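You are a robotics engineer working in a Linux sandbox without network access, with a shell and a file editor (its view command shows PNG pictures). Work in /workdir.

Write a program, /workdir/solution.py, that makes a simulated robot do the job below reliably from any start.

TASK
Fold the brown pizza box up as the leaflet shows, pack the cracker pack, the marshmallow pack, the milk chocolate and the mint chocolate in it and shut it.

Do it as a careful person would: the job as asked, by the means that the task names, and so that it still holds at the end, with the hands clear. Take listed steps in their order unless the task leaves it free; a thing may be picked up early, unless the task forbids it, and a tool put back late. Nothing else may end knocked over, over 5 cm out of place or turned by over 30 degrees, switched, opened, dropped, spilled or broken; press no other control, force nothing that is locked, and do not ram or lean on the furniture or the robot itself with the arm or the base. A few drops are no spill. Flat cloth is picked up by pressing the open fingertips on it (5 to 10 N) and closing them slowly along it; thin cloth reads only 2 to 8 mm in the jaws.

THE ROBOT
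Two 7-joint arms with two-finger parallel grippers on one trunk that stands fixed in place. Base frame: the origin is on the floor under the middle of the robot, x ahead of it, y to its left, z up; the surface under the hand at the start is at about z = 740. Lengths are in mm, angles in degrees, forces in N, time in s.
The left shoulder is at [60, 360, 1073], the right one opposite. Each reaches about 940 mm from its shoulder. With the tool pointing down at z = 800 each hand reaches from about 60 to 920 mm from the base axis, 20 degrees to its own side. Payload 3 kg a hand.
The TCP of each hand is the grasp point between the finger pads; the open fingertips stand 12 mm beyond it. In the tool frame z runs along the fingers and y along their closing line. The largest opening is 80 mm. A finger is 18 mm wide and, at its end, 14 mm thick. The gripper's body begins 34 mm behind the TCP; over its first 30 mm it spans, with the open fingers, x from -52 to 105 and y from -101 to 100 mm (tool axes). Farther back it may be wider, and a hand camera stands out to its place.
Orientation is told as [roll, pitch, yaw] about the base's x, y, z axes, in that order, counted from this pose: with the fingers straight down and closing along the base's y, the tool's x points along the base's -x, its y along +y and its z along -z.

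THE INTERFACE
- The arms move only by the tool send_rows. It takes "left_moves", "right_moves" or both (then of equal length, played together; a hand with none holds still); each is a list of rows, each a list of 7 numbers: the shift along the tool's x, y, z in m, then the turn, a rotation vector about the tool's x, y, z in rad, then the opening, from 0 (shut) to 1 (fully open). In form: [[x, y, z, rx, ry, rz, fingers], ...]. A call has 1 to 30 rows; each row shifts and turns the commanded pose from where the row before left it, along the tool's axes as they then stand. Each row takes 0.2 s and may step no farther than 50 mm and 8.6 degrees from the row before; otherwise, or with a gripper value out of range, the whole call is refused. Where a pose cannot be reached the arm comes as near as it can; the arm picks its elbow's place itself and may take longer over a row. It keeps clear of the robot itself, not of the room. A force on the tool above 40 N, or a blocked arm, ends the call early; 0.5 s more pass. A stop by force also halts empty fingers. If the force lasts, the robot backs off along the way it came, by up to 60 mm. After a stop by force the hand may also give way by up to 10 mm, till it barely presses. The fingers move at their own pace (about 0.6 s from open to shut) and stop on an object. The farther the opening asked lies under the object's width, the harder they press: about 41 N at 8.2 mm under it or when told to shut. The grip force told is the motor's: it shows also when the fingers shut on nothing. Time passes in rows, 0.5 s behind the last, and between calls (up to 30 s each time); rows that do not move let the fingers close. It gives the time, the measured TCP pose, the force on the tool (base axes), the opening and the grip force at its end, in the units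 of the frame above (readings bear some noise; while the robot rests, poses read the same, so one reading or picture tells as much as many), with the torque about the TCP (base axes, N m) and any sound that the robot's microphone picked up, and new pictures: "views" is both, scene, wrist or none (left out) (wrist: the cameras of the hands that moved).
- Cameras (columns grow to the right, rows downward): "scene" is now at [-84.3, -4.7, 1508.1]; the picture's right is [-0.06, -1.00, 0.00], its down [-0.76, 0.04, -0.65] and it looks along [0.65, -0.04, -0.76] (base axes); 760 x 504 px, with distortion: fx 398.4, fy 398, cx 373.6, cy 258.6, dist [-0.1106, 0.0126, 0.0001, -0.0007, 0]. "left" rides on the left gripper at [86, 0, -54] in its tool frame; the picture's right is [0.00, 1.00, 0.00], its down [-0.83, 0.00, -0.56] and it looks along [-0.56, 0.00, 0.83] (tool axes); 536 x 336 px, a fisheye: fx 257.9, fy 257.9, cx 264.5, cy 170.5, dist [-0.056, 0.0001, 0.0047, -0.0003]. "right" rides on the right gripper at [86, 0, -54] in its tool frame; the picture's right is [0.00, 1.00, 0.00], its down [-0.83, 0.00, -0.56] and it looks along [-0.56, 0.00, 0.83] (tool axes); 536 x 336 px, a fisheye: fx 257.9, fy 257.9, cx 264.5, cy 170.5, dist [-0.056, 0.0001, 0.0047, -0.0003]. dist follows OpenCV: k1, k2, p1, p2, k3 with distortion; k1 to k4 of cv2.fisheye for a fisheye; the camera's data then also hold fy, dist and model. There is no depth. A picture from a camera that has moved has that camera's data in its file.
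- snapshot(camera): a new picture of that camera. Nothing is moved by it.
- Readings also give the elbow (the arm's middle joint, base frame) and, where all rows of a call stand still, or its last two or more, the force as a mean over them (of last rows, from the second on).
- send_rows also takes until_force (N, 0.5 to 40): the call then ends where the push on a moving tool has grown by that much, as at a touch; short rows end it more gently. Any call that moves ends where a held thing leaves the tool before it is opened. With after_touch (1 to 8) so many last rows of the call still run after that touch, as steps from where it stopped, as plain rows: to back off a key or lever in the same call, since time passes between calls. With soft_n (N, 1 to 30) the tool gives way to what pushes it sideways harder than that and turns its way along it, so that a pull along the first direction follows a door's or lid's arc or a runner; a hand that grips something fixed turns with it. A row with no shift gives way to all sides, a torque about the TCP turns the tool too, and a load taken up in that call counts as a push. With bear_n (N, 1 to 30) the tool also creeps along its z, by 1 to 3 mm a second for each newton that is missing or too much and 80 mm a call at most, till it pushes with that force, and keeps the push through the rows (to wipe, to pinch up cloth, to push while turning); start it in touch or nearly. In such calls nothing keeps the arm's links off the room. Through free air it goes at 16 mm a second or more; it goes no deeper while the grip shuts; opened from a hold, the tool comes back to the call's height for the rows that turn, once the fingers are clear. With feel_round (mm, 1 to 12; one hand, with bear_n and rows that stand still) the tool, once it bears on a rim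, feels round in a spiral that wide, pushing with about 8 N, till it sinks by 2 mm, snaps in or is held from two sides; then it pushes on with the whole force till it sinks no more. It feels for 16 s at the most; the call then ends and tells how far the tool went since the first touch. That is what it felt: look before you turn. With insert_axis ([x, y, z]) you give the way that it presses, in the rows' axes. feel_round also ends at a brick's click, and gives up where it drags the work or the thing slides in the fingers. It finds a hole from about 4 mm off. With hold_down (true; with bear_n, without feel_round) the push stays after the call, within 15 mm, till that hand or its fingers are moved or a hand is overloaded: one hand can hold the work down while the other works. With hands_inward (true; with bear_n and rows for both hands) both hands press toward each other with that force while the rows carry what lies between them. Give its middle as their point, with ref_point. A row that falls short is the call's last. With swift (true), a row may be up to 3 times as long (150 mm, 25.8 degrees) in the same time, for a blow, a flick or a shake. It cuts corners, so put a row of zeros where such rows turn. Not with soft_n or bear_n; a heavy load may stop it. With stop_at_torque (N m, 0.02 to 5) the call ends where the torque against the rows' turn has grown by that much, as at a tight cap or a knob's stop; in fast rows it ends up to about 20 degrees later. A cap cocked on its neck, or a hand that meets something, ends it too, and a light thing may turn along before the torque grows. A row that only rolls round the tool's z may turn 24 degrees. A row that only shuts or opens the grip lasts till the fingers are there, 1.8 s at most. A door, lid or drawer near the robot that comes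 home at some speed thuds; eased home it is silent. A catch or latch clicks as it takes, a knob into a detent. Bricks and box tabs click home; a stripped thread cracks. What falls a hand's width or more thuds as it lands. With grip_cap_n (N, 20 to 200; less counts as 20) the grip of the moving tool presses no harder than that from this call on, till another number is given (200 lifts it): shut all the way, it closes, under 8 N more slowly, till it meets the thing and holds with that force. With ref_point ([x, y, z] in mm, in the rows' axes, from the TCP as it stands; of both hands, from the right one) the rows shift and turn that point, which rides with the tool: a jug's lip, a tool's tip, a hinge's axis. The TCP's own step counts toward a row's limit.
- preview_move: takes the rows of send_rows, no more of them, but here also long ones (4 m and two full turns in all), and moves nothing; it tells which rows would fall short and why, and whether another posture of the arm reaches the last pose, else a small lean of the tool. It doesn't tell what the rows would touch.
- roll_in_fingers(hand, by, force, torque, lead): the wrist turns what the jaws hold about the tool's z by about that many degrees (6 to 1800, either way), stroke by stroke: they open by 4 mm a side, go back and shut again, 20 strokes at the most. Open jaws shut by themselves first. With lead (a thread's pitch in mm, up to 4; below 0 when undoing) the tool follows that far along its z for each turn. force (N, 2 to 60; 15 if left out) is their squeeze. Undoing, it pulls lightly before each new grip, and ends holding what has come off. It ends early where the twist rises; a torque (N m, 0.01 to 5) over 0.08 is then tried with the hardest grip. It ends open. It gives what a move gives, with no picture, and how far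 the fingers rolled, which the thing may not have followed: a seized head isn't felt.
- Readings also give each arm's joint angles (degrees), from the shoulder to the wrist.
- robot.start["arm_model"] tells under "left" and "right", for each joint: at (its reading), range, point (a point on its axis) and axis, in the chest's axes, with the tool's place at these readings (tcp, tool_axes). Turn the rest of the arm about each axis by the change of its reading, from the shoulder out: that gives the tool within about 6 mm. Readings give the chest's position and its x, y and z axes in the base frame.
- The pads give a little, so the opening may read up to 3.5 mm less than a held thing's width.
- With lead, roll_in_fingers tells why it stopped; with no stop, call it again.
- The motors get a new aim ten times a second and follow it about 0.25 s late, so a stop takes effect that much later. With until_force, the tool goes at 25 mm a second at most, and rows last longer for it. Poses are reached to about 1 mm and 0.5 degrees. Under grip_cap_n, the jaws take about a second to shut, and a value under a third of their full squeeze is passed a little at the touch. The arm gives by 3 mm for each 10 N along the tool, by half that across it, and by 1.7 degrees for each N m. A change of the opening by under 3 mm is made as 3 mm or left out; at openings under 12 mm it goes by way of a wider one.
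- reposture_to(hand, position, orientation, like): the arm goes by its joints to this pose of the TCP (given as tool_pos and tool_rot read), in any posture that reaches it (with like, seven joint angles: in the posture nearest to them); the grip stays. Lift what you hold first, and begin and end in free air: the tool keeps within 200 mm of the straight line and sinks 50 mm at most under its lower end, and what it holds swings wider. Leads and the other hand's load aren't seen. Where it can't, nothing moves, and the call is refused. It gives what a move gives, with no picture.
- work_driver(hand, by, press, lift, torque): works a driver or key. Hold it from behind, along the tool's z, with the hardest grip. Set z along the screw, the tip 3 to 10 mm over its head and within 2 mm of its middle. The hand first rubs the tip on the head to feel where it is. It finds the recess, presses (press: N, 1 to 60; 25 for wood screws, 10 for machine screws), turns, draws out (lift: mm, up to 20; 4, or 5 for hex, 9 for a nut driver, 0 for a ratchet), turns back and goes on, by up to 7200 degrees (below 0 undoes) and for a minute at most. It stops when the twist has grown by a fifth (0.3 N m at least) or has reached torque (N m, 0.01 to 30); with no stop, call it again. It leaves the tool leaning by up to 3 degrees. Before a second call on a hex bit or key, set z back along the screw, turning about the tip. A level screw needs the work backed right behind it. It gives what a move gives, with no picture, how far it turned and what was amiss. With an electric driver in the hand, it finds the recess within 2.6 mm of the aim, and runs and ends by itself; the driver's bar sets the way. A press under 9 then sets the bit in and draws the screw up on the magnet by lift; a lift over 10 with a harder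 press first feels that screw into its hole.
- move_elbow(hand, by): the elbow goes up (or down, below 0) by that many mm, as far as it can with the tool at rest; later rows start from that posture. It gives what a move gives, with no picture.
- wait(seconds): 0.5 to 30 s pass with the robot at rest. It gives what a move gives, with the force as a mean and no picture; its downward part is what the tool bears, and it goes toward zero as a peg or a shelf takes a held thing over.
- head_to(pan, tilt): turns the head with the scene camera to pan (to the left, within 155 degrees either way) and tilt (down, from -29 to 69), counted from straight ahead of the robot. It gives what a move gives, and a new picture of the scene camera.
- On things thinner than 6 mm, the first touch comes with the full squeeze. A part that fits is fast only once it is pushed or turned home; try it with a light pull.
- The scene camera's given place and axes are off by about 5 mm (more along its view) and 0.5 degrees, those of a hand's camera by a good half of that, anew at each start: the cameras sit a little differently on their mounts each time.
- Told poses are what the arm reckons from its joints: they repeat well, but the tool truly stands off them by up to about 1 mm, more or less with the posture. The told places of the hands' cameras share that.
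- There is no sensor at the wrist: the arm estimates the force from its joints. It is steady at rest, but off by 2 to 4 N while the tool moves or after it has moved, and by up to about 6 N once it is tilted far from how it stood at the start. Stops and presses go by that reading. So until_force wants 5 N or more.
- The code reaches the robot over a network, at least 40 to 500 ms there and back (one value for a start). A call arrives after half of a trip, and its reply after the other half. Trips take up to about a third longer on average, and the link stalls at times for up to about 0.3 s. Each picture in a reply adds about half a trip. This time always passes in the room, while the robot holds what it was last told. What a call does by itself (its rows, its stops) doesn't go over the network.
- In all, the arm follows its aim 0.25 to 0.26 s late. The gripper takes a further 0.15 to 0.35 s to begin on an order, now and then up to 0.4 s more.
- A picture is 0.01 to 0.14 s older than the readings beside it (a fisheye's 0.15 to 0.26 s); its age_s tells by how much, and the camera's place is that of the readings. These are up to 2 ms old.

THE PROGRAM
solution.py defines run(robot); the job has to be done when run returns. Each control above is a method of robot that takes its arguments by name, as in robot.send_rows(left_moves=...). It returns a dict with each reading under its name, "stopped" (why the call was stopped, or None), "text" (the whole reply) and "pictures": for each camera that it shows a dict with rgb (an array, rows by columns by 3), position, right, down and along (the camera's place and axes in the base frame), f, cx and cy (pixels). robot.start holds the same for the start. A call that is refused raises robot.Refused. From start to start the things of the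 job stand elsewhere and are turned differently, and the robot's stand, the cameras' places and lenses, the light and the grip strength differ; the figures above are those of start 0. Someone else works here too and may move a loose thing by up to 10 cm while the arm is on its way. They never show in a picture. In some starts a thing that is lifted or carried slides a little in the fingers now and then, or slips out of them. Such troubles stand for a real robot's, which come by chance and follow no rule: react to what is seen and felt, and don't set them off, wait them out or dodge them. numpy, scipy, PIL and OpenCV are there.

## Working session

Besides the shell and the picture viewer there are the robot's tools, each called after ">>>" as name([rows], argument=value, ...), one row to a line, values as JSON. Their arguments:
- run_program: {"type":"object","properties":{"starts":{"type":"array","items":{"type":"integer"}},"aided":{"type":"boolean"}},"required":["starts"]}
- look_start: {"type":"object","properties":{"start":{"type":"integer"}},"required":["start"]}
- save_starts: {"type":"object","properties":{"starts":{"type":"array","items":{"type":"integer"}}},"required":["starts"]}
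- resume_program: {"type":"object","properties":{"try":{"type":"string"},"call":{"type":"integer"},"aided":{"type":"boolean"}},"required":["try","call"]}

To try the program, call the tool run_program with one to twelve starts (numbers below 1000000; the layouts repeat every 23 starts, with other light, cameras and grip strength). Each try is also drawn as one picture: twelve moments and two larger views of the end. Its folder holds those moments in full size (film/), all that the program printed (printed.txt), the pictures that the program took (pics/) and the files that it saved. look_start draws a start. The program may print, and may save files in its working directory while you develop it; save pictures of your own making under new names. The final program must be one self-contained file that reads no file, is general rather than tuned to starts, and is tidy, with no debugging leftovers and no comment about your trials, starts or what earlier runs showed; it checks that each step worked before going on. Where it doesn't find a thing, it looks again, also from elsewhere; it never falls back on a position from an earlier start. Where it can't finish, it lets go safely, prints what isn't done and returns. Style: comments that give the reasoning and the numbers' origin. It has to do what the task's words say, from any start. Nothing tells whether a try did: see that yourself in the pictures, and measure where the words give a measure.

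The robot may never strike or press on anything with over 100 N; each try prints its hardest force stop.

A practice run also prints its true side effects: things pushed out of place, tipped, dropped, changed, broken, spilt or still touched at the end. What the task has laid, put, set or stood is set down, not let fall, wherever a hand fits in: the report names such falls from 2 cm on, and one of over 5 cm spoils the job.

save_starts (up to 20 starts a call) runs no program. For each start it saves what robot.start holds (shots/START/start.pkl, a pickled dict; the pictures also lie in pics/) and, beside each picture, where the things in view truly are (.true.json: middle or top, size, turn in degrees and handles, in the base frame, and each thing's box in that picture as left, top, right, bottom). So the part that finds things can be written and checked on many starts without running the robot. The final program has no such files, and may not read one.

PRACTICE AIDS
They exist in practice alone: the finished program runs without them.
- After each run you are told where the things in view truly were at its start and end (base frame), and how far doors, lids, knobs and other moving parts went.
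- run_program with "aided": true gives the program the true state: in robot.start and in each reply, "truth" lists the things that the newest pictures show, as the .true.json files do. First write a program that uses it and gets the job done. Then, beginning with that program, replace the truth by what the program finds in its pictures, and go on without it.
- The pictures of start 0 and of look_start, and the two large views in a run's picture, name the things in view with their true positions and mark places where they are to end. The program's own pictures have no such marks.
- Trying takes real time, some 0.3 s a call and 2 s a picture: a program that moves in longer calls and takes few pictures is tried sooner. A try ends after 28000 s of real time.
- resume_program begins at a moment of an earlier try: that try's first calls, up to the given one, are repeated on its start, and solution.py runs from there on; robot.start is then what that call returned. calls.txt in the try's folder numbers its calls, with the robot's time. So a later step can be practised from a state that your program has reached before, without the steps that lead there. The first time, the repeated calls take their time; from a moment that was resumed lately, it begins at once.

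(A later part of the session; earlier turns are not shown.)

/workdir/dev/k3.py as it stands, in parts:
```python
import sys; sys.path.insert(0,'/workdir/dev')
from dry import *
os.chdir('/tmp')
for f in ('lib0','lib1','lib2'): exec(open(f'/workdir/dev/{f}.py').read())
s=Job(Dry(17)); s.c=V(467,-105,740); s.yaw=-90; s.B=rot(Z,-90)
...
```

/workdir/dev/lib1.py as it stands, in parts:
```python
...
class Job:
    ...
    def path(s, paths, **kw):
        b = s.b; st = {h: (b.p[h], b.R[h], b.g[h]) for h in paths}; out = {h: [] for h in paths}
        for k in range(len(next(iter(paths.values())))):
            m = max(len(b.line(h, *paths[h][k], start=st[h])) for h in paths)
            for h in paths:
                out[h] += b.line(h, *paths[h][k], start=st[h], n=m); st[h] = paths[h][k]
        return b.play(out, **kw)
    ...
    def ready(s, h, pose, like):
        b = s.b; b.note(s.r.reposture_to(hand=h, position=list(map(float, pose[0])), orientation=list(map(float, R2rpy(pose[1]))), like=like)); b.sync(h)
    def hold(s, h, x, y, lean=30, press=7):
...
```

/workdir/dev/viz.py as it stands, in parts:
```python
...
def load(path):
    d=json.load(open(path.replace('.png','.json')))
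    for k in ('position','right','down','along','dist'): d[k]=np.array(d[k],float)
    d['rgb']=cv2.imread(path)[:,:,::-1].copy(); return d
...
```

>>> run_program(starts=[0,13,6,4,11,17], aided=true)

```text
start 0: the program ran to its end; ended at 20 s after 19 calls; force stops 0; side effects: none; picture: runs/043_start0/film.png
truly, at the start (base frame, mm): brown pizza box middle [485.0, -107.0, 741.0], turned -136.0 degrees; cracker pack middle [808.0, 79.0, 751.0], turned 35.0 degrees; brown pizza box inside top [486.0, -109.0, 743.0], turned -136.0 degrees; marshmallow pack middle [543.0, 141.0, 752.0], turned 55.0 degrees; milk chocolate middle [708.0, 164.0, 748.0], turned 4.0 degrees; mint chocolate middle [578.0, 51.0, 748.0], turned -13.0 degrees; brown pizza box lid middle [631.0, -260.0, 741.0], turned to 0.0 degrees (shut 90.0, open 0.0); brown pizza box right lid wing middle [566.0, -327.0, 741.0], turned to 0.0 degrees (shut 90.0, open 0.0); brown pizza box lid flap middle [699.0, -331.0, 741.0], turned to 0.0 degrees (shut 90.0, open 0.0); brown pizza box left lid wing middle [700.0, -198.0, 741.0], turned to 0.0 degrees (shut 90.0, open 0.0); brown pizza box back wall middle [560.0, -186.0, 741.0], turned to -0.0 degrees (shut 90.0, open 0.0); brown pizza box right back ear middle [485.0, -256.0, 741.0], turned to 0.0 degrees (shut 90.0, open 0.0); brown pizza box left back ear middle [634.0, -114.0, 741.0], turned to 0.0 degrees (shut 90.0, open 0.0); leaflet middle [912.0, -374.0, 873.0], turned -132.0 degrees; brown pizza box right side middle [410.0, -179.0, 741.0], turned to 0.0 degrees (shut 90.0, open 0.0); brown pizza box left side middle [559.0, -36.0, 741.0], turned to 0.0 degrees (shut 90.0, open 0.0)
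truly, at the end (base frame, mm): brown pizza box middle [485.0, -107.0, 741.0], turned -136.0 degrees; cracker pack middle [808.0, 79.0, 751.0], turned 35.0 degrees; brown pizza box inside top [486.0, -109.0, 743.0], turned -136.0 degrees; marshmallow pack middle [543.0, 141.0, 752.0], turned 55.0 degrees; milk chocolate middle [708.0, 164.0, 748.0], turned 4.0 degrees; mint chocolate middle [578.0, 51.0, 748.0], turned -13.0 degrees; brown pizza box right back ear middle [485.0, -256.0, 741.0], turned to 0.0 degrees (shut 90.0, open 0.0); brown pizza box left side middle [559.0, -36.0, 741.0], turned to 0.0 degrees (shut 90.0, open 0.0); brown pizza box left front ear middle [483.0, 43.0, 741.0], turned to -0.0 degrees (shut 90.0, open 0.0); brown pizza box right lid wing middle [566.0, -327.0, 741.0], turned to 0.0 degrees (shut 90.0, open 0.0); brown pizza box back wall middle [560.0, -186.0, 741.0], turned to -0.0 degrees (shut 90.0, open 0.0); brown pizza box front wall middle [410.0, -29.0, 741.0], turned to -0.0 degrees (shut 90.0, open 0.0); brown pizza box lid middle [631.0, -260.0, 741.0], turned to 0.0 degrees (shut 90.0, open 0.0); brown pizza box wall top middle [391.0, -9.0, 741.0], turned to -0.0 degrees (shut 90.0, open 0.0); brown pizza box right side middle [410.0, -179.0, 741.0], turned to 0.0 degrees (shut 90.0, open 0.0); brown pizza box inner wall middle [372.0, 10.0, 741.0], turned to -0.0 degrees (shut 90.0, open 0.0)
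truly, parts that move: brown pizza box lid turns from 90 (shut) to 0 (open) degrees: 0 at the start, 0 to 0 on the way, 0 at the end; brown pizza box right lid wing turns from 90 (shut) to 0 (open) degrees: 0 at the start, 0 to 0 on the way, 0 at the end; brown pizza box lid flap turns from 90 (shut) to 0 (open) degrees: 0 at the start, 0 to 0 on the way, 0 at the end; brown pizza box left lid wing turns from 90 (shut) to 0 (open) degrees: 0 at the start, 0 to 0 on the way, 0 at the end; brown pizza box back wall turns from 90 (shut) to 0 (open) degrees: -0 at the start, -0 to -0 on the way, -0 at the end; brown pizza box right back ear turns from 90 (shut) to 0 (open) degrees: 0 at the start, 0 to 0 on the way, 0 at the end; brown pizza box left back ear turns from 90 (shut) to 0 (open) degrees: 0 at the start, 0 to 0 on the way, 0 at the end; brown pizza box right side turns from 90 (shut) to 0 (open) degrees: 0 at the start, 0 to 0 on the way, 0 at the end
19.9

start 13: the program ran to its end; ended at 22 s after 19 calls; force stops 0; side effects: none; picture: runs/043_start13/film.png
truly, at the start (base frame, mm): brown pizza box middle [542.0, -115.0, 741.0], turned -142.0 degrees; cracker pack middle [821.0, -51.0, 751.0], turned -45.0 degrees; brown pizza box inside top [543.0, -116.0, 743.0], turned -142.0 degrees; marshmallow pack middle [721.0, 11.0, 752.0], turned -46.0 degrees; milk chocolate middle [679.0, 158.0, 748.0], turned -72.0 degrees; mint chocolate middle [565.0, 131.0, 748.0], turned -14.0 degrees; brown pizza box right lid wing middle [602.0, -340.0, 741.0], turned to 0.0 degrees (shut 90.0, open 0.0); brown pizza box right back ear middle [528.0, -263.0, 741.0], turned to 0.0 degrees (shut 90.0, open 0.0); brown pizza box lid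 middle [673.0, -280.0, 741.0], turned to 0.0 degrees (shut 90.0, open 0.0); brown pizza box back wall middle [609.0, -200.0, 741.0], turned to -0.0 degrees (shut 90.0, open 0.0); brown pizza box lid flap middle [734.0, -357.0, 741.0], turned to 0.0 degrees (shut 90.0, open 0.0); brown pizza box left lid wing middle [748.0, -225.0, 741.0], turned to 0.0 degrees (shut 90.0, open 0.0); brown pizza box right side middle [461.0, -179.0, 741.0], turned to 0.0 degrees (shut 90.0, open 0.0); brown pizza box left back ear middle [690.0, -135.0, 741.0], turned to 0.0 degrees (shut 90.0, open 0.0); brown pizza box left side middle [623.0, -51.0, 741.0], turned to 0.0 degrees (shut 90.0, open 0.0); leaflet middle [909.0, -381.0, 873.0], turned -135.0 degrees
truly, at the end (base frame, mm): brown pizza box middle [542.0, -115.0, 741.0], turned -142.0 degrees; cracker pack middle [821.0, -51.0, 751.0], turned -45.0 degrees; brown pizza box inside top [543.0, -116.0, 743.0], turned -142.0 degrees; marshmallow pack middle [721.0, 11.0, 752.0], turned -46.0 degrees; milk chocolate middle [679.0, 158.0, 748.0], turned -72.0 degrees; mint chocolate middle [565.0, 131.0, 748.0], turned -14.0 degrees; brown pizza box right back ear middle [528.0, -263.0, 741.0], turned to 0.0 degrees (shut 90.0, open 0.0); brown pizza box left front ear middle [555.0, 35.0, 741.0], turned to -0.0 degrees (shut 90.0, open 0.0); brown pizza box left side middle [623.0, -51.0, 741.0], turned to 0.0 degrees (shut 90.0, open 0.0); brown pizza box right lid wing middle [602.0, -340.0, 741.0], turned to 0.0 degrees (shut 90.0, open 0.0); brown pizza box front wall middle [475.0, -30.0, 741.0], turned to -0.0 degrees (shut 90.0, open 0.0); brown pizza box back wall middle [609.0, -200.0, 741.0], turned to -0.0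 degrees (shut 90.0, open 0.0); brown pizza box wall top middle [458.0, -8.0, 741.0], turned to -0.0 degrees (shut 90.0, open 0.0); brown pizza box lid middle [673.0, -280.0, 741.0], turned to 0.0 degrees (shut 90.0, open 0.0); brown pizza box inner wall middle [441.0, 13.0, 741.0], turned to 0.0 degrees (shut 90.0, open 0.0); brown pizza box right side middle [461.0, -179.0, 741.0], turned to 0.0 degrees (shut 90.0, open 0.0)
truly, parts that move: brown pizza box right lid wing turns from 90 (shut) to 0 (open) degrees: 0 at the start, 0 to 0 on the way, 0 at the end; brown pizza box right back ear turns from 90 (shut) to 0 (open) degrees: 0 at the start, 0 to 0 on the way, 0 at the end; brown pizza box lid turns from 90 (shut) to 0 (open) degrees: 0 at the start, 0 to 0 on the way, 0 at the end; brown pizza box back wall turns from 90 (shut) to 0 (open) degrees: -0 at the start, -0 to -0 on the way, -0 at the end; brown pizza box lid flap turns from 90 (shut) to 0 (open) degrees: 0 at the start, 0 to 0 on the way, 0 at the end; brown pizza box left lid wing turns from 90 (shut) to 0 (open) degrees: 0 at the start, 0 to 0 on the way, 0 at the end; brown pizza box right side turns from 90 (shut) to 0 (open) degrees: 0 at the start, 0 to 0 on the way, 0 at the end; brown pizza box left back ear turns from 90 (shut) to 0 (open) degrees: 0 at the start, 0 to 0 on the way, 0 at the end
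21.4

start 6: the program ran to its end; ended at 28 s after 19 calls; force stops 0; side effects: none; picture: runs/043_start6/film.png
truly, at the start (base frame, mm): brown pizza box middle [432.0, -208.0, 741.0], turned -96.0 degrees; cracker pack middle [654.0, 169.0, 751.0], turned -7.0 degrees; brown pizza box inside top [434.0, -208.0, 743.0], turned -96.0 degrees; marshmallow pack middle [488.0, 40.0, 752.0], turned 106.0 degrees; milk chocolate middle [623.0, 72.0, 748.0], turned 53.0 degrees; mint chocolate middle [622.0, -9.0, 748.0], turned -4.0 degrees; brown pizza box back wall middle [540.0, -219.0, 741.0], turned to -0.0 degrees (shut 90.0, open 0.0); brown pizza box left back ear middle [550.0, -117.0, 741.0], turned to 0.0 degrees (shut 90.0, open 0.0); brown pizza box left side middle [443.0, -105.0, 741.0], turned to 0.0 degrees (shut 90.0, open 0.0); brown pizza box right back ear middle [528.0, -321.0, 741.0], turned to 0.0 degrees (shut 90.0, open 0.0); brown pizza box lid middle [642.0, -230.0, 741.0], turned to 0.0 degrees (shut 90.0, open 0.0); brown pizza box right side middle [421.0, -311.0, 741.0], turned to 0.0 degrees (shut 90.0, open 0.0); brown pizza box left lid wing middle [655.0, -137.0, 741.0], turned to 0.0 degrees (shut 90.0, open 0.0); brown pizza box right lid wing middle [636.0, -323.0, 741.0], turned to 0.0 degrees (shut 90.0, open 0.0); brown pizza box front wall middle [324.0, -197.0, 741.0], turned to -0.0 degrees (shut 90.0, open 0.0); brown pizza box left front ear middle [333.0, -94.0, 741.0], turned to -0.0 degrees (shut 90.0, open 0.0)
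truly, at the end (base frame, mm): brown pizza box middle [432.0, -208.0, 741.0], turned -96.0 degrees; cracker pack middle [654.0, 169.0, 751.0], turned -7.0 degrees; brown pizza box inside top [434.0, -208.0, 743.0], turned -96.0 degrees; marshmallow pack middle [488.0, 40.0, 752.0], turned 106.0 degrees; milk chocolate middle [623.0, 72.0, 748.0], turned 53.0 degrees; mint chocolate middle [622.0, -9.0, 748.0], turned -4.0 degrees; brown pizza box left side middle [443.0, -105.0, 741.0], turned to 0.0 degrees (shut 90.0, open 0.0); brown pizza box right side middle [421.0, -311.0, 741.0], turned to 0.0 degrees (shut 90.0, open 0.0); brown pizza box right back ear middle [528.0, -321.0, 741.0], turned to 0.0 degrees (shut 90.0, open 0.0); brown pizza box left back ear middle [550.0, -117.0, 741.0], turned to 0.0 degrees (shut 90.0, open 0.0); brown pizza box left front ear middle [333.0, -94.0, 741.0], turned to -0.0 degrees (shut 90.0, open 0.0); brown pizza box back wall middle [540.0, -219.0, 741.0], turned to -0.0 degrees (shut 90.0, open 0.0); brown pizza box right lid wing middle [636.0, -323.0, 741.0], turned to 0.0 degrees (shut 90.0, open 0.0); brown pizza box right front ear middle [312.0, -299.0, 741.0], turned to -0.0 degrees (shut 90.0, open 0.0); brown pizza box front wall middle [324.0, -197.0, 741.0], turned to -0.0 degrees (shut 90.0, open 0.0); brown pizza box left lid wing middle [655.0, -137.0, 741.0], turned to 0.0 degrees (shut 90.0, open 0.0)
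truly, parts that move: brown pizza box back wall turns from 90 (shut) to 0 (open) degrees: -0 at the start, -0 to -0 on the way, -0 at the end; brown pizza box left back ear turns from 90 (shut) to 0 (open) degrees: 0 at the start, 0 to 0 on the way, 0 at the end; brown pizza box left side turns from 90 (shut) to 0 (open) degrees: 0 at the start, 0 to 0 on the way, 0 at the end; brown pizza box right back ear turns from 90 (shut) to 0 (open) degrees: 0 at the start, 0 to 0 on the way, 0 at the end; brown pizza box lid turns from 90 (shut) to 0 (open) degrees: 0 at the start, 0 to 0 on the way, 0 at the end; brown pizza box right side turns from 90 (shut) to 0 (open) degrees: 0 at the start, 0 to 0 on the way, 0 at the end; brown pizza box left lid wing turns from 90 (shut) to 0 (open) degrees: 0 at the start, 0 to 0 on the way, 0 at the end; brown pizza box right lid wing turns from 90 (shut) to 0 (open) degrees: 0 at the start, 0 to 0 on the way, 0 at the end
25.7

start 4: the program ran to its end; ended at 23 s after 19 calls; force stops 0; side effects: none; picture: runs/043_start4/film.png
truly, at the start (base frame, mm): brown pizza box middle [614.0, -22.0, 741.0], turned -149.0 degrees; cracker pack middle [879.0, 95.0, 751.0], turned 36.0 degrees; brown pizza box inside top [615.0, -23.0, 743.0], turned -149.0 degrees; marshmallow pack middle [831.0, 203.0, 752.0], turned -106.0 degrees; milk chocolate middle [864.0, -88.0, 748.0], turned 52.0 degrees; mint chocolate middle [667.0, 194.0, 748.0], turned -8.0 degrees; brown pizza box right back ear middle [580.0, -167.0, 741.0], turned to 0.0 degrees (shut 90.0, open 0.0); brown pizza box back wall middle [669.0, -115.0, 741.0], turned to -0.0 degrees (shut 90.0, open 0.0); brown pizza box right lid wing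 middle [643.0, -254.0, 741.0], turned to 0.0 degrees (shut 90.0, open 0.0); brown pizza box lid middle [721.0, -204.0, 741.0], turned to -0.0 degrees (shut 90.0, open 0.0); brown pizza box right side middle [525.0, -74.0, 741.0], turned to 0.0 degrees (shut 90.0, open 0.0); brown pizza box left front ear middle [646.0, 125.0, 741.0], turned to -0.0 degrees (shut 90.0, open 0.0); brown pizza box inner wall middle [531.0, 118.0, 741.0], turned to 0.0 degrees (shut 90.0, open 0.0); brown pizza box left back ear middle [757.0, -62.0, 741.0], turned to 0.0 degrees (shut 90.0, open 0.0); brown pizza box wall top middle [545.0, 95.0, 741.0], turned to -0.0 degrees (shut 90.0, open 0.0); brown pizza box left lid wing middle [803.0, -159.0, 741.0], turned to 0.0 degrees (shut 90.0, open 0.0)
truly, at the end (base frame, mm): brown pizza box middle [614.0, -22.0, 741.0], turned -149.0 degrees; cracker pack middle [879.0, 95.0, 751.0], turned 36.0 degrees; brown pizza box inside top [615.0, -23.0, 743.0], turned -149.0 degrees; marshmallow pack middle [831.0, 203.0, 752.0], turned -106.0 degrees; milk chocolate middle [864.0, -88.0, 748.0], turned 52.0 degrees; mint chocolate middle [667.0, 194.0, 748.0], turned -8.0 degrees; brown pizza box front wall middle [559.0, 71.0, 741.0], turned to -0.0 degrees (shut 90.0, open 0.0); brown pizza box wall top middle [545.0, 95.0, 741.0], turned to -0.0 degrees (shut 90.0, open 0.0); brown pizza box right back ear middle [580.0, -167.0, 741.0], turned to 0.0 degrees (shut 90.0, open 0.0); brown pizza box inner wall middle [531.0, 118.0, 741.0], turned to 0.0 degrees (shut 90.0, open 0.0); brown pizza box left front ear middle [646.0, 125.0, 741.0], turned to -0.0 degrees (shut 90.0, open 0.0); brown pizza box right front ear middle [469.0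, 20.0, 741.0], turned to -0.0 degrees (shut 90.0, open 0.0); brown pizza box right lid wing middle [643.0, -254.0, 741.0], turned to 0.0 degrees (shut 90.0, open 0.0); brown pizza box right side middle [525.0, -74.0, 741.0], turned to 0.0 degrees (shut 90.0, open 0.0); brown pizza box back wall middle [669.0, -115.0, 741.0], turned to -0.0 degrees (shut 90.0, open 0.0); brown pizza box left side middle [703.0, 31.0, 741.0], turned to -0.0 degrees (shut 90.0, open 0.0)
truly, parts that move: brown pizza box right back ear turns from 90 (shut) to 0 (open) degrees: 0 at the start, 0 to 0 on the way, 0 at the end; brown pizza box back wall turns from 90 (shut) to 0 (open) degrees: -0 at the start, -0 to -0 on the way, -0 at the end; brown pizza box right lid wing turns from 90 (shut) to 0 (open) degrees: 0 at the start, 0 to 0 on the way, 0 at the end; brown pizza box lid turns from 90 (shut) to 0 (open) degrees: -0 at the start, -0 to -0 on the way, -0 at the end; brown pizza box right side turns from 90 (shut) to 0 (open) degrees: 0 at the start, 0 to 0 on the way, 0 at the end; brown pizza box left front ear turns from 90 (shut) to 0 (open) degrees: -0 at the start, -0 to -0 on the way, -0 at the end; brown pizza box inner wall turns from 90 (shut) to 0 (open) degrees: 0 at the start, 0 to 0 on the way, 0 at the end; brown pizza box left back ear turns from 90 (shut) to 0 (open) degrees: 0 at the start, 0 to 0 on the way, 0 at the end
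21.8

start 11: the program ran to its end; ended at 19 s after 19 calls; force stops 0; side effects: none; picture: runs/043_start11/film.png
truly, at the start (base frame, mm): brown pizza box middle [598.0, -233.0, 741.0], turned -173.0 degrees; cracker pack middle [876.0, -17.0, 751.0], turned -52.0 degrees; brown pizza box inside top [598.0, -234.0, 743.0], turned -173.0 degrees; marshmallow pack middle [692.0, 80.0, 752.0], turned 121.0 degrees; milk chocolate middle [865.0, -150.0, 748.0], turned -175.0 degrees; mint chocolate middle [776.0, -96.0, 748.0], turned 95.0 degrees; brown pizza box right back ear middle [510.0, -353.0, 741.0], turned to 0.0 degrees (shut 90.0, open 0.0); brown pizza box back wall middle [612.0, -340.0, 741.0], turned to -0.0 degrees (shut 90.0, open 0.0); brown pizza box inner wall middle [577.0, -71.0, 741.0], turned to -0.0 degrees (shut 90.0, open 0.0); brown pizza box right side middle [496.0, -246.0, 741.0], turned to 0.0 degrees (shut 90.0, open 0.0); brown pizza box right lid wing middle [534.0, -457.0, 741.0], turned to 0.0 degrees (shut 90.0, open 0.0); brown pizza box left front ear middle [686.0, -110.0, 741.0], turned to -0.0 degrees (shut 90.0, open 0.0); brown pizza box lid middle [625.0, -442.0, 741.0], turned to -0.0 degrees (shut 90.0, open 0.0); brown pizza box wall top middle [580.0, -98.0, 741.0], turned to -0.0 degrees (shut 90.0, open 0.0); brown pizza box front wall middle [584.0, -125.0, 741.0], turned to -0.0 degrees (shut 90.0, open 0.0); brown pizza box left back ear middle [714.0, -326.0, 741.0], turned to 0.0 degrees (shut 90.0, open 0.0)
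truly, at the end (base frame, mm): brown pizza box middle [598.0, -233.0, 741.0], turned -173.0 degrees; brown pizza box inside top [598.0, -234.0, 743.0], turned -173.0 degrees; marshmallow pack middle [692.0, 80.0, 752.0], turned 121.0 degrees; milk chocolate middle [865.0, -150.0, 748.0], turned -175.0 degrees; mint chocolate middle [776.0, -96.0, 748.0], turned 95.0 degrees; brown pizza box front wall middle [584.0, -125.0, 741.0], turned to -0.0 degrees (shut 90.0, open 0.0); brown pizza box wall top middle [580.0, -98.0, 741.0], turned to -0.0 degrees (shut 90.0, open 0.0); brown pizza box right lid wing middle [534.0, -457.0, 741.0], turned to 0.0 degrees (shut 90.0, open 0.0); brown pizza box right back ear middle [510.0, -353.0, 741.0], turned to 0.0 degrees (shut 90.0, open 0.0); brown pizza box inner wall middle [577.0, -71.0, 741.0], turned to -0.0 degrees (shut 90.0, open 0.0); brown pizza box lid middle [625.0, -442.0, 741.0], turned to -0.0 degrees (shut 90.0, open 0.0); brown pizza box right front ear middle [482.0, -137.0, 741.0], turned to -0.0 degrees (shut 90.0, open 0.0); brown pizza box back wall middle [612.0, -340.0, 741.0], turned to -0.0 degrees (shut 90.0, open 0.0); brown pizza box right side middle [496.0, -246.0, 741.0], turned to 0.0 degrees (shut 90.0, open 0.0); brown pizza box left front ear middle [686.0, -110.0, 741.0], turned to -0.0 degrees (shut 90.0, open 0.0); brown pizza box lid flap middle [638.0, -540.0, 741.0], turned to 0.0 degrees (shut 90.0, open 0.0)
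truly, parts that move: brown pizza box right back ear turns from 90 (shut) to 0 (open) degrees: 0 at the start, 0 to 0 on the way, 0 at the end; brown pizza box back wall turns from 90 (shut) to 0 (open) degrees: -0 at the start, -0 to -0 on the way, -0 at the end; brown pizza box inner wall turns from 90 (shut) to 0 (open) degrees: -0 at the start, -0 to -0 on the way, -0 at the end; brown pizza box right side turns from 90 (shut) to 0 (open) degrees: 0 at the start, 0 to 0 on the way, 0 at the end; brown pizza box right lid wing turns from 90 (shut) to 0 (open) degrees: 0 at the start, 0 to 0 on the way, 0 at the end; brown pizza box left front ear turns from 90 (shut) to 0 (open) degrees: -0 at the start, -0 to -0 on the way, -0 at the end; brown pizza box lid turns from 90 (shut) to 0 (open) degrees: -0 at the start, -0 to -0 on the way, -0 at the end; brown pizza box wall top turns from 90 (shut) to 0 (open) degrees: -0 at the start, -0 to -0 on the way, -0 at the end
18.9

start 17: the program ran to its end; ended at 21 s after 19 calls; force stops 0; side effects: none; picture: runs/043_start17/film.png
truly, at the start (base frame, mm): brown pizza box middle [447.0, -141.0, 741.0], turned -92.0 degrees; cracker pack middle [753.0, 64.0, 751.0], turned 23.0 degrees; brown pizza box inside top [449.0, -141.0, 743.0], turned -92.0 degrees; marshmallow pack middle [484.0, 157.0, 752.0], turned -56.0 degrees; milk chocolate middle [607.0, 43.0, 748.0], turned -151.0 degrees; mint chocolate middle [442.0, 52.0, 748.0], turned -12.0 degrees; brown pizza box right side middle [443.0, -244.0, 741.0], turned to 0.0 degrees (shut 90.0, open 0.0); brown pizza box right back ear middle [550.0, -248.0, 741.0], turned to 0.0 degrees (shut 90.0, open 0.0); brown pizza box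 back wall middle [555.0, -145.0, 741.0], turned to -0.0 degrees (shut 90.0, open 0.0); brown pizza box right front ear middle [333.0, -239.0, 741.0], turned to -0.0 degrees (shut 90.0, open 0.0); brown pizza box front wall middle [339.0, -136.0, 741.0], turned to -0.0 degrees (shut 90.0, open 0.0); brown pizza box right lid wing middle [657.0, -243.0, 741.0], turned to 0.0 degrees (shut 90.0, open 0.0); brown pizza box wall top middle [311.0, -135.0, 741.0], turned to -0.0 degrees (shut 90.0, open 0.0); brown pizza box left side middle [451.0, -38.0, 741.0], turned to 0.0 degrees (shut 90.0, open 0.0); brown pizza box lid middle [658.0, -150.0, 741.0], turned to 0.0 degrees (shut 90.0, open 0.0); brown pizza box inner wall middle [285.0, -134.0, 741.0], turned to -0.0 degrees (shut 90.0, open 0.0)
truly, at the end (base frame, mm): brown pizza box middle [447.0, -141.0, 741.0], turned -92.0 degrees; cracker pack middle [753.0, 64.0, 751.0], turned 23.0 degrees; brown pizza box inside top [449.0, -141.0, 743.0], turned -92.0 degrees; marshmallow pack middle [484.0, 157.0, 752.0], turned -56.0 degrees; milk chocolate middle [607.0, 43.0, 748.0], turned -151.0 degrees; mint chocolate middle [442.0, 52.0, 748.0], turned -12.0 degrees; brown pizza box left side middle [451.0, -38.0, 741.0], turned to 0.0 degrees (shut 90.0, open 0.0); brown pizza box right side middle [443.0, -244.0, 741.0], turned to 0.0 degrees (shut 90.0, open 0.0); brown pizza box right back ear middle [550.0, -248.0, 741.0], turned to 0.0 degrees (shut 90.0, open 0.0); brown pizza box left back ear middle [559.0, -43.0, 741.0], turned to 0.0 degrees (shut 90.0, open 0.0); brown pizza box back wall middle [555.0, -145.0, 741.0], turned to -0.0 degrees (shut 90.0, open 0.0); brown pizza box left front ear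 middle [342.0, -33.0, 741.0], turned to -0.0 degrees (shut 90.0, open 0.0); brown pizza box right front ear middle [333.0, -239.0, 741.0], turned to -0.0 degrees (shut 90.0, open 0.0); brown pizza box right lid wing middle [657.0, -243.0, 741.0], turned to 0.0 degrees (shut 90.0, open 0.0); brown pizza box left lid wing middle [665.0, -57.0, 741.0], turned to 0.0 degrees (shut 90.0, open 0.0); brown pizza box front wall middle [339.0, -136.0, 741.0], turned to -0.0 degrees (shut 90.0, open 0.0)
truly, parts that move: brown pizza box right side turns from 90 (shut) to 0 (open) degrees: 0 at the start, 0 to 0 on the way, 0 at the end; brown pizza box right back ear turns from 90 (shut) to 0 (open) degrees: 0 at the start, 0 to 0 on the way, 0 at the end; brown pizza box back wall turns from 90 (shut) to 0 (open) degrees: -0 at the start, -0 to -0 on the way, -0 at the end; brown pizza box right front ear turns from 90 (shut) to 0 (open) degrees: -0 at the start, -0 to -0 on the way, -0 at the end; brown pizza box front wall turns from 90 (shut) to 0 (open) degrees: -0 at the start, -0 to -0 on the way, -0 at the end; brown pizza box right lid wing turns from 90 (shut) to 0 (open) degrees: 0 at the start, 0 to 0 on the way, 0 at the end; brown pizza box wall top turns from 90 (shut) to 0 (open) degrees: -0 at the start, -0 to -0 on the way, -0 at the end; brown pizza box left side turns from 90 (shut) to 0 (open) degrees: 0 at the start, 0 to 0 on the way, 0 at the end
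20.3
```

```bash
cd /workdir; ls -la --time-style=full-iso runs | tail -7
```

```text
drwxr-xr-x  4 agent agent 4096 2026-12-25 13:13:19.717692568 +0000 041_start17
drwxr-xr-x  4 agent agent 4096 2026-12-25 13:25:22.909723071 +0000 043_start0
drwxr-xr-x  4 agent agent 4096 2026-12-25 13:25:42.269723887 +0000 043_start11
drwxr-xr-x  4 agent agent 4096 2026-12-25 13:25:21.857723026 +0000 043_start13
drwxr-xr-x  4 agent agent 4096 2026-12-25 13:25:19.549722929 +0000 043_start17
drwxr-xr-x  4 agent agent 4096 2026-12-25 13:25:22.889723070 +0000 043_start4
drwxr-xr-x  4 agent agent 4096 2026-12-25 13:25:45.457724022 +0000 043_start6
```

```bash
cd /workdir
cat > dev/p0.py <<'E'
"""Folds a flat pizza box blank, packs four packs into it and shuts it.

Lengths are in mm, angles in degrees, forces in N.  The "box frame" has its origin on the table under
the middle of the box's floor, x to the box's right, y toward the lid and z up.
"""
import math

import cv2
import numpy as np
from scipy.optimize import least_squares
from scipy.spatial.transform import Rotation

X, Y, Z = np.eye(3)
HANDS = ('left', 'right')
SIDE = {'left': -1, 'right': 1}     # sign of the box's x on which each hand works


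class Trouble(Exception):
    """A step did not come out as it should."""


def vec(*values):
    return np.array(values, float)


def unit(v):
    return v / np.linalg.norm(v, axis=-1, keepdims=True)


def sin(deg):
    return np.sin(np.radians(deg))


def cos(deg):
    return np.cos(np.radians(deg))


def turn(axis, deg):
    return Rotation.from_rotvec(axis * math.radians(deg)).as_matrix()


def wrap(deg, period=360):
    return (deg + period / 2) % period - period / 2


class Frame:
    """An upright frame on the table: its origin and the direction of its x axis."""

    def __init__(self, x, y, z, yaw):
        self.origin, self.yaw, self.axes = vec(x, y, z), yaw, turn(Z, yaw)

    def out(self, points):
        return self.origin + np.asarray(points, float) @ self.axes.T

    def into(self, points):
        return (np.asarray(points, float) - self.origin) @ self.axes

    def moved(self, dx, dy, dyaw):
        return Frame(*self.out((dx, dy, 0)), self.yaw + dyaw)

    def toward(self, other, share):
        return Frame(*self.origin + share * (other.origin - self.origin), self.yaw + share * wrap(other.yaw - self.yaw))

E
cat > dev/p1.py <<'E'

# ---------------------------------------------------------------------------------------------------
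# The blank.  All figures were measured on rectified pictures of it.  The card is 3 mm thick and folds
# about its middle plane.
# ---------------------------------------------------------------------------------------------------
HALF = 1.5
FLOOR_X, FLOOR_Y, WALL = 79, 84, 47.5
TIP_Y = -184                        # free edge of the inner wall, between its two tabs
BACK, LID, LID_X, RIM = 49, 159, 74.5, 40     # back wall, lid length and half width, wings' and flap's width
LID_Y, FLAP_Y = FLOOR_Y + BACK, FLOOR_Y + BACK + LID


def both_sides(half):
    return half + [(-x, y) for x, y in half[::-1]]


def make_panels():
    """name: (kind of fold, parent, point on the crease, direction away from the parent, convex outline)"""
    panels = {
        'floor': (None, None, (0, 0), Y, both_sides([(79, -84), (79, 84)])),
        'front': ('front', 'floor', (0, -84), -Y, both_sides([(79.5, -131.5), (79.5, -84)])),
        'top': ('top', 'front', (0, -131.5), -Y, both_sides([(77, -138.5), (77, -131.5)])),
        'inner': ('inner', 'top', (0, -138.5), -Y, both_sides([(75, TIP_Y), (75, -138.5)])),
        'back': ('back', 'floor', (0, 84), Y, both_sides([(79.5, 84), (79.5, LID_Y)])),
        'lid': ('lid', 'back', (0, LID_Y), Y, both_sides([(LID_X, LID_Y), (LID_X, FLAP_Y)])),
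        'flap': ('flap', 'lid', (0, FLAP_Y), Y, both_sides([(69, FLAP_Y), (58, FLAP_Y + RIM)]))}
    wing = [(7, 0), (9, 10), (17, 20), (30, 31), (51, 40), (137, 40), (152, 0)]
    for hand, k in SIDE.items():
        def mirrored(outline):
            return [(k * x, y) for x, y in outline]
        side = hand + ' side'
        panels[side] = (side, 'floor', (k * 79, 0), k * X, mirrored([(79, -81), (126.5, -81), (126.5, 84), (79, 84)]))
        for end, e, y in ((' front ear', -1, -81), (' back ear', 1, 84)):
            panels[hand + end] = (hand + end, side, (0, y), e * Y, mirrored(
                [(82, y), (125, y), (125, e * 119), (116, e * 138.5), (82, e * 138.5)]))
        panels[hand + ' tab'] = (None, 'inner', (0, 0), Y, mirrored([(26, -187), (60, -187), (60, TIP_Y), (26, TIP_Y)]))
        panels[hand + ' wing'] = (hand + ' wing', 'lid', (k * LID_X, 0), k * X,
                                  mirrored([(LID_X + r, LID_Y + d) for d, r in wing]))
    return panels


PANELS = make_panels()
# Creases show as dark lines while both their panels lie flat: (the outer panel, from, to).
CREASES = [('front', (-72, -84), (72, -84)), ('back', (-72, 84), (72, 84)), ('lid', (-68, LID_Y), (68, LID_Y)),
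           ('flap', (-62, FLAP_Y), (62, FLAP_Y))]
CREASES += [(hand + part, (k * x, y0), (k * x, y1)) for hand, k in SIDE.items()
            for part, x, y0, y1 in ((' side', FLOOR_X, -72, 76), (' wing', LID_X, 150, 278))]


def fold_up(folds):
    """Where each panel's flat coordinates lie in the box frame, as (R, t), for these crease angles."""
    places = {}
    for name, (_, parent, point, away, _) in PANELS.items():
        R, t = places.get(parent, (np.eye(3), HALF * Z))
        Q, point = turn(np.cross(away, Z), folds.get(name, 0)), vec(*point, 0)
        places[name] = R @ Q, t + R @ (point - Q @ point)
    return places


def spaced(a, b, step=6):
    """Points along the line from a to b, clear of its ends, and its direction."""
    a, b = np.array(a, float), np.array(b, float)
    n = int(np.linalg.norm(b - a) / step)
    return [(a + (b - a) * (i + 1) / (n + 1), unit(b - a)) for i in range(n)]


def make_marks():
    """Sample points on both faces' edges of every panel, and on the creases."""
    marks = []
    for index, panel in enumerate(PANELS.values()):
        outline = panel[4]
        for a, b in zip(outline, outline[1:] + outline[:1]):
            marks += [(index, p, d, False) for z in (-HALF, HALF) for p, d in spaced((*a, z), (*b, z))]
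    for name, a, b in CREASES:
        marks += [(list(PANELS).index(name), p, d, True) for p, d in spaced((*a, HALF), (*b, HALF))]
    return [np.array(column) for column in zip(*marks)]


MARK_PANEL, MARK_POINT, MARK_ALONG, MARK_CREASE = make_marks()


def mark_places(places, which=slice(None), shift=0.0):
    R, t = (np.array(part)[MARK_PANEL[which]] for part in zip(*places.values()))
    return np.einsum('nij,nj->ni', R, MARK_POINT[which] + shift * MARK_ALONG[which]) + t


def shadow(eye, points, z=0.0):
    """Where the rays from the eye through the points meet the level z."""
    return eye + (points - eye) * ((z - eye[2]) / (points[..., 2:] - eye[2]))


def visible_marks(eye, places):
    """The marks to be seen from the eye (box frame): the outline against the table, and creases that no
    raised panel hides.  Gives their numbers, their shadows on the table and their outward normals there."""
    origin, scale = vec(-450, -450), 2
    whole, raised = (np.zeros((1050 * scale, 900 * scale), np.uint8) for _ in range(2))
    flat = []
    for (R, t), panel in zip(places.values(), PANELS.values()):
        corners = np.array([(x, y, z) for x, y in panel[4] for z in (-HALF, HALF)]) @ R.T + t
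        hull = cv2.convexHull(np.round((shadow(eye, corners)[:, :2] - origin) * scale * 16).astype(np.int32))
        flat.append(R[2, 2] > cos(5))
        for mask in (whole,) if flat[-1] else (whole, raised):
            cv2.fillConvexPoly(mask, hull, 1, shift=4)
    spots = shadow(eye, mark_places(places))
    normals = np.cross(unit(shadow(eye, mark_places(places, shift=1.0)) - spots + 1e-9 * X), Z)

    def covered(mask, distance):
        u, v = np.round(((spots + distance * normals)[:, :2] - origin) * scale).astype(int).T
        return mask[v.clip(0, len(mask) - 1), u.clip(0, mask.shape[1] - 1)] > 0

    normals[covered(whole, 3)] *= -1
    outline = covered(whole, -3) & ~(covered(whole, 0.8) | covered(whole, 3) | covered(whole, 6)) & ~MARK_CREASE
    crease = MARK_CREASE & np.array(flat)[MARK_PANEL] & ~(covered(raised, -5) | covered(raised, 5))
    which = np.flatnonzero(outline | crease)
    return which, spots[which], normals[which]


# ---------------------------------------------------------------------------------------------------
# Pictures
# ---------------------------------------------------------------------------------------------------
class View:
    """A picture with its camera.  mount corrects the told place: a shift (mm) and a turn (degrees)."""

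    def __init__(self, name, picture, mount):
        self.name, self.picture = name, picture
        self.told_axes = Rotation.from_matrix(np.array([picture[k] for k in ('right', 'down', 'along')]).T).as_matrix()
        self.remount(mount)
        self.logs = np.log(cv2.GaussianBlur(np.asarray(picture['rgb'], np.float32), (0, 0), 0.7) + 4)
        r, g, b = np.moveaxis(self.logs, 2, 0)
        # Card is lighter and yellower than wood.  Green set against this mix of red and blue stays the
        # same in shade and under glare; its weight makes hue and lightness count about alike.
        self.card = g + 4 * (g - 0.65 * r - 0.35 * b)
        self.light = (r + g) / 2

    def remount(self, mount):
        self.eye = np.array(self.picture['position']) + self.told_axes @ mount[:3]
        self.axes = self.told_axes @ Rotation.from_rotvec(np.radians(mount[3:])).as_matrix()

    def project(self, points):
        x, y, z = np.moveaxis((points - self.eye) @ self.axes, -1, 0)
        c, k = self.picture, self.picture['dist']
        if c['model'] == 'fisheye':
            r = np.hypot(x, y) + 1e-9
            t = np.arctan2(r, z)
            s = t * np.polyval([k[3], k[2], k[1], k[0], 1], t * t) / r
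            u, v, seen = x * s, y * s, t < 1.02      # the picture's round rim lies at about 1.05 rad
        else:
            a, b = x / np.maximum(z, 1), y / np.maximum(z, 1)
            r2 = a * a + b * b
            s = np.polyval([k[4], k[1], k[0], 1], r2)
            u = a * s + 2 * k[2] * a * b + k[3] * (r2 + 2 * a * a)
            v = b * s + k[2] * (r2 + 2 * b * b) + 2 * k[3] * a * b
            seen = r2 < 2
        return np.where(seen[..., None], np.stack([c['f'] * u + c['cx'], c['fy'] * v + c['cy']], -1), -9.0)

    def sample(self, image, points):
        """The image's values at a 2-D array of points; NaN outside the picture."""
        uv = self.project(points).astype(np.float32)
        return cv2.remap(image, uv[..., 0], uv[..., 1], cv2.INTER_LINEAR, borderValue=(math.nan,) * 4)


def grid(frame, xs, ys, z=0.0):
    x, y = np.meshgrid(xs, ys)
    return frame.out(np.stack([x, y, np.full(x.shape, float(z))], -1))


def slopes(image, blur, soft):
    """The image's gradient, scaled so that any edge well above soft counts about 1."""
    image = cv2.GaussianBlur(image, (0, 0), blur)
    g = np.nan_to_num(np.stack(np.gradient(image)[::-1], -1))
    return (g / (np.linalg.norm(g, axis=-1, keepdims=True) + soft)).astype(np.float32)


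def search_box(views, frame, folds, reach, turns):
    """The frame within reach of the given one at which the box's outline best follows the edges in the views."""
    cell, radius = 3, 130                       # mm per cell; cells to the farthest point of the outline
    span = np.arange(-radius - reach // cell, radius + reach // cell + 1) * cell
    maps = [slopes(v.sample(v.card, grid(frame, span, span)), 1.2, 0.04) for v in views]
    outlines = [visible_marks(frame.into(v.eye), fold_up(folds)) for v in views]
    best = -1, frame
    for angle in turns:
        score = 0
        for edges, (which, spots, normals) in zip(maps, outlines):
            keep, R = ~MARK_CREASE[which], turn(Z, angle)
            u, v = (np.round(spots[keep] @ R.T / cell).astype(int)[:, :2] + radius).clip(0, 2 * radius).T
            pattern = np.zeros((2 * radius + 1, 2 * radius + 1, 2), np.float32)
            pattern[v, u] = -(normals[keep] @ R.T)[:, :2] / keep.sum()
            score = score + cv2.matchTemplate(edges, pattern, cv2.TM_CCORR) / len(views)
        row, column = np.unravel_index(score.argmax(), score.shape)
        if score.max() > best[0]:
            best = score.max(), frame.moved(span[column + radius], span[row + radius], angle)
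    return best[1]


def find_edges(view, frame, folds, reach):
    """Looks across each visible mark, up to reach mm either way, for the card's edge or the crease's line."""
    which, spots, normals = visible_marks(frame.into(view.eye), fold_up(folds))
    step, arm = 0.5, 5                          # an edge is compared 2.5 mm to either side, a line 4 mm
    offsets = np.arange(-reach - 8 * step, reach + 8.5 * step, step)
    across = spots[:, None] + offsets[None, :, None] * normals[:, None]
    strips = [frame.out(across + side * np.cross(normals, Z)[:, None]) for side in (-2, 0, 2)]
    card, light = (np.mean([view.sample(image, s) for s in strips], 0) for image in (view.card, view.light))
    n = len(offsets)

    def at(profile, shift):
        return profile[:, 8 + shift:n - 8 + shift]

    edge = sum(at(card, -k) - at(card, k) for k in range(1, arm + 1)) / arm
    line = (at(light, -8) + at(light, 8)) / 2 - (at(light, -2) + at(light, 0) + at(light, 2)) / 3
    # Scaled by the least contrast that stands out from the grain of wood and card.
    strength = np.where(MARK_CREASE[which, None], line / 0.025, edge / 0.15)
    inside = np.isfinite(strength).all(1)
    strength = np.nan_to_num(strength)
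    peak = strength.argmax(1).clip(1, strength.shape[1] - 2)
    a, b, c = (strength[np.arange(len(peak)), peak + k] for k in (-1, 0, 1))
    found = inside & (b > 1) & (b >= a) & (b >= c)
    offset = offsets[8 + peak] + step * (a - c) / (2 * (a - 2 * b + c) - 1e-9)
    points = frame.out(spots + offset[:, None] * normals)[found]
    normals = normals[found] @ frame.axes.T
    pixels = np.linalg.norm(view.project(points + normals) - view.project(points), axis=1)
    return dict(which=which[found], rays=(points - view.eye) @ view.axes, normals=normals,
                weight=pixels.clip(0, 1.2), expected=which[inside])


def fit_box(views, frame, folds, free=(), mounts=None, reach=7):
    """Fits the box's place, the crease angles named in free and, if given, the cameras' mounts to the views.
    Gives the frame, the folds, and for each panel how many marks were met and how many were in view."""
    folds, names = dict(folds), list(mounts or ())
    mount_error = vec(3, 3, 3, 0.3, 0.3, 0.3)       # of a hand's camera, by the robot's data sheet

    def unpack(p):
        for i, name in enumerate(names):
            mounts[name] = p[3 + len(free) + 6 * i:][:6].copy()
        for view in views:
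            if view.name in names:
                view.remount(mounts[view.name])
        return frame.moved(*p[:3]), {**folds, **dict(zip(free, p[3:]))}

    def misses(p):
        place, angles = unpack(p)
        places, z = fold_up(angles), frame.origin[2]
        return [e['weight'] * np.sum(e['normals'] * (shadow(v.eye, place.out(mark_places(places, e['which'])), z)
                                                     - shadow(v.eye, v.eye + e['rays'] @ v.axes.T, z)), 1)
                for v, e in zip(views, edges)]

    def residuals(p):
        # The weak pull toward the last values keeps what the views do not show from running off.
        return np.concatenate(misses(p) + [0.02 * (p - start)] + [mounts[n] / mount_error for n in names])

    for width in (reach, reach / 2 + 1, 3, 2.5):
        edges = [find_edges(view, frame, folds, width) for view in views]
        start = np.concatenate([np.zeros(3), [folds.get(n, 0) for n in free]] + [mounts[n] for n in names])
        p = least_squares(residuals, start, loss='cauchy', f_scale=width / 5, x_scale='jac', max_nfev=10).x
        met = np.concatenate([e['which'][abs(miss) < 1.2] for e, miss in zip(edges, misses(p))])
        frame, folds = unpack(p)
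    counts = [np.bincount(MARK_PANEL[marks], minlength=len(PANELS))
              for marks in (met, np.concatenate([e['expected'] for e in edges]))]
    return frame, folds, dict(zip(PANELS, zip(*counts)))


def share_met(counts, names=PANELS):
    met, expected = np.sum([counts[name] for name in names], 0)
    return met / max(expected, 8)

E
cat > dev/vt.py <<'E'
import sys,glob,json,time; sys.path.insert(0,'/workdir/dev')
for f in ('p0','p1'): exec(open(f'/workdir/dev/{f}.py').read())
np.set_printoptions(precision=2,suppress=True,linewidth=170)
def loadpic(path):
    d=json.load(open(path.replace('.png','.json'))); d['rgb']=cv2.imread(path)[:,:,::-1].copy(); return d
def V_(path,mount=None): return View(path.split('_')[-1][:-4],loadpic(path),np.zeros(6) if mount is None else mount)
def truth(n): return {t['name']:t for c in ('scene','left','right') for t in json.load(open(f'/workdir/shots/{n%23}/pics/000_{c}.true.json'))['things']}
def tframe(n):
    t=truth(n); b=t['brown pizza box']
    piv = {'front wall': (0, -84), 'back wall': (0, 84), 'left side': (-79, 2), 'right side': (79, 2),'lid':(0,133),'lid flap':(0,292),'wall top': (0, -132), 'inner wall': (0, -139)}
    P=[(complex(*v),complex(*t['brown pizza box '+k]['pivot'][:2])) for k,v in piv.items() if 'brown pizza box '+k in t]+[(0,complex(*b['centre'][:2]))]
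    a,q=np.array(P).T; r=np.sum((q-q.mean())*np.conj(a-a.mean())); r/=abs(r); o=q.mean()-r*a.mean()
    return Frame(o.real,o.imag,740,np.degrees(np.angle(r)))
def err(f,t): return np.r_[t.into(f.origin)[:2],wrap(f.yaw-t.yaw)]
def overlay(v,frame,folds,sc=2,reach=2.5):
    im=cv2.resize(np.ascontiguousarray(v.picture['rgb'][:,:,::-1]),None,fx=sc,fy=sc,interpolation=cv2.INTER_CUBIC)
    w,s,n=visible_marks(frame.into(v.eye),fold_up(folds)); e=find_edges(v,frame,folds,reach)
    for k,(u,vv) in zip(w,v.project(frame.out(s))): cv2.circle(im,(int(round((u+.5)*sc-.5)),int(round((vv+.5)*sc-.5))),1,(0,255,0) if k in e['which'] else (0,0,255),-1)
    return im
E
cat > /tmp/t1.py <<'E'
exec(open('/workdir/dev/vt.py').read())
for n in range(0,43):
    v=V_(f'/workdir/shots/{n}/pics/000_scene.png'); t0=time.time()
    f=search_box([v],Frame(550,-50,740,-90),{},300,range(-120,121,3)); t1=time.time()
    g,_,c=fit_box([v],f,{},reach=9); T=tframe(n)
    print(n,err(f,T),err(g,T),round(share_met(c),2),round(t1-t0,1),round(time.time()-t1,1),end=' | \n'[0 if n%2==0 else 3])
E
python3 /tmp/t1.py
```

```text
0 [ 6.88 -1.69 -1.65] [ 9.36 -2.34 -0.09] 0.76 0.6 0.1 1 [-10.05  -5.86   0.79] [-7.38 -5.53  1.01] 0.76 0.6 0.1
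2 [-17.1    9.23   0.96] [-16.42  10.32   0.2 ] 0.45 0.6 0.1 3 [ 2.61 19.52 -0.48] [ 4.53 19.12  0.13] 0.67 0.6 0.1
4 [ 3.87 -0.47 -0.54] [ 5.26  0.82 -0.1 ] 0.85 0.6 0.1 5 [-7.    1.41  1.22] [-5.    0.13  0.17] 0.68 0.6 0.1
6 [-5.11  1.35  0.01] [-5.31  2.37 -0.11] 0.89 0.6 0.1 7 [-2.7  -2.54  1.56] [-2.   -1.53  0.06] 0.81 0.6 0.1
8 [  3.17 -16.21  -0.49] [  5.7  -13.53  -0.02] 0.68 0.6 0.1 9 [-4.36 15.86  0.58] [-3.13 14.49  0.29] 0.58 0.6 0.1
10 [ -0.93 -11.19  -1.15] [  1.12 -10.51   0.08] 0.69 0.6 0.1 11 [-5.53  4.34  1.66] [-4.2   4.42  0.22] 0.77 0.6 0.1
12 [-10.75   6.07   1.  ] [-9.54  4.25  0.23] 0.84 0.6 0.1 13 [-1.43  7.51  0.59] [0.48 6.83 0.27] 0.9 0.6 0.1
14 [-12.48  11.85  -1.6 ] [-8.02 11.81 -0.12] 0.62 0.6 0.1 15 [-1.09  5.58 -1.04] [ 1.76  4.93 -0.09] 0.59 0.6 0.1
16 [-10.1    7.24  -0.41] [-6.4   5.56  0.35] 0.58 0.6 0.1 17 [-3.87  4.48 -0.65] [-2.84  3.34  0.35] 0.88 0.6 0.1
18 [-6.51  0.3  -0.83] [-4.33 -0.49 -0.16] 0.7 0.6 0.1 19 [-6.29  3.38  0.26] [-4.69  5.02  0.12] 0.72 0.6 0.1
20 [-11.77   3.89   0.49] [-10.37   1.47   0.44] 0.75 0.6 0.1 21 [10.48 -5.08  1.19] [ 9.17 -2.25 -0.13] 0.45 0.6 0.1
22 [-2.45  6.2  -0.54] [-3.67  6.67  0.52] 0.89 0.6 0.1 23 [-6.24 14.98 -1.65] [-2.19 13.91 -0.29] 0.62 0.6 0.1
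24 [-3.78  0.59  0.79] [-1.35  2.83  0.49] 0.49 0.6 0.1 25 [-6.31 -1.2   0.96] [-4.85  0.91 -0.1 ] 0.65 0.6 0.1
26 [-4.61  6.04 -0.48] [-1.36  6.86 -0.06] 0.63 0.6 0.1 27 [-15.27  14.31  -0.54] [-10.44  15.92   0.29] 0.41 0.6 0.1
28 [-14.65   6.15   1.22] [-10.88   7.45  -0.14] 0.44 0.6 0.1 29 [-0.4  13.91  0.01] [-2.07 14.65 -0.3 ] 0.51 0.6 0.1
30 [-2.46 10.88 -1.44] [2.1  8.66 0.13] 0.53 0.6 0.1 31 [-4.27  1.25 -0.49] [-2.76  1.95 -0.58] 0.59 0.6 0.1
32 [-6.75 -8.2   0.58] [-7.08 -7.58  0.07] 0.67 0.6 0.1 33 [-6.76  2.63 -1.15] [-4.85  0.66  0.33] 0.84 0.6 0.1
34 [  4.46 -12.07   1.66] [  5.4  -12.27   0.26] 0.57 0.6 0.1 35 [-3.96  0.16  1.  ] [-3.66  0.52  0.06] 0.75 0.6 0.1
36 [-12.61  -6.59   0.59] [-12.22  -5.76  -0.34] 0.85 0.6 0.1 37 [-4.02 11.17  1.4 ] [-4.04  9.66  0.17] 0.79 0.6 0.1
38 [-2.88  1.74 -1.04] [-1.66  0.23  0.19] 0.78 0.6 0.1 39 [-3.45  1.17 -0.41] [-0.37  2.03  0.31] 0.94 0.6 0.1
40 [-3.38 -7.51 -0.65] [-5.44 -7.87 -0.06] 0.76 0.6 0.1 41 [-6.51  0.3  -0.83] [-4.52  1.46  0.33] 0.85 0.6 0.1
42 [ -0.97 -12.74   0.26] [  0.85 -11.11   0.54] 0.68 0.6 0.1 
```

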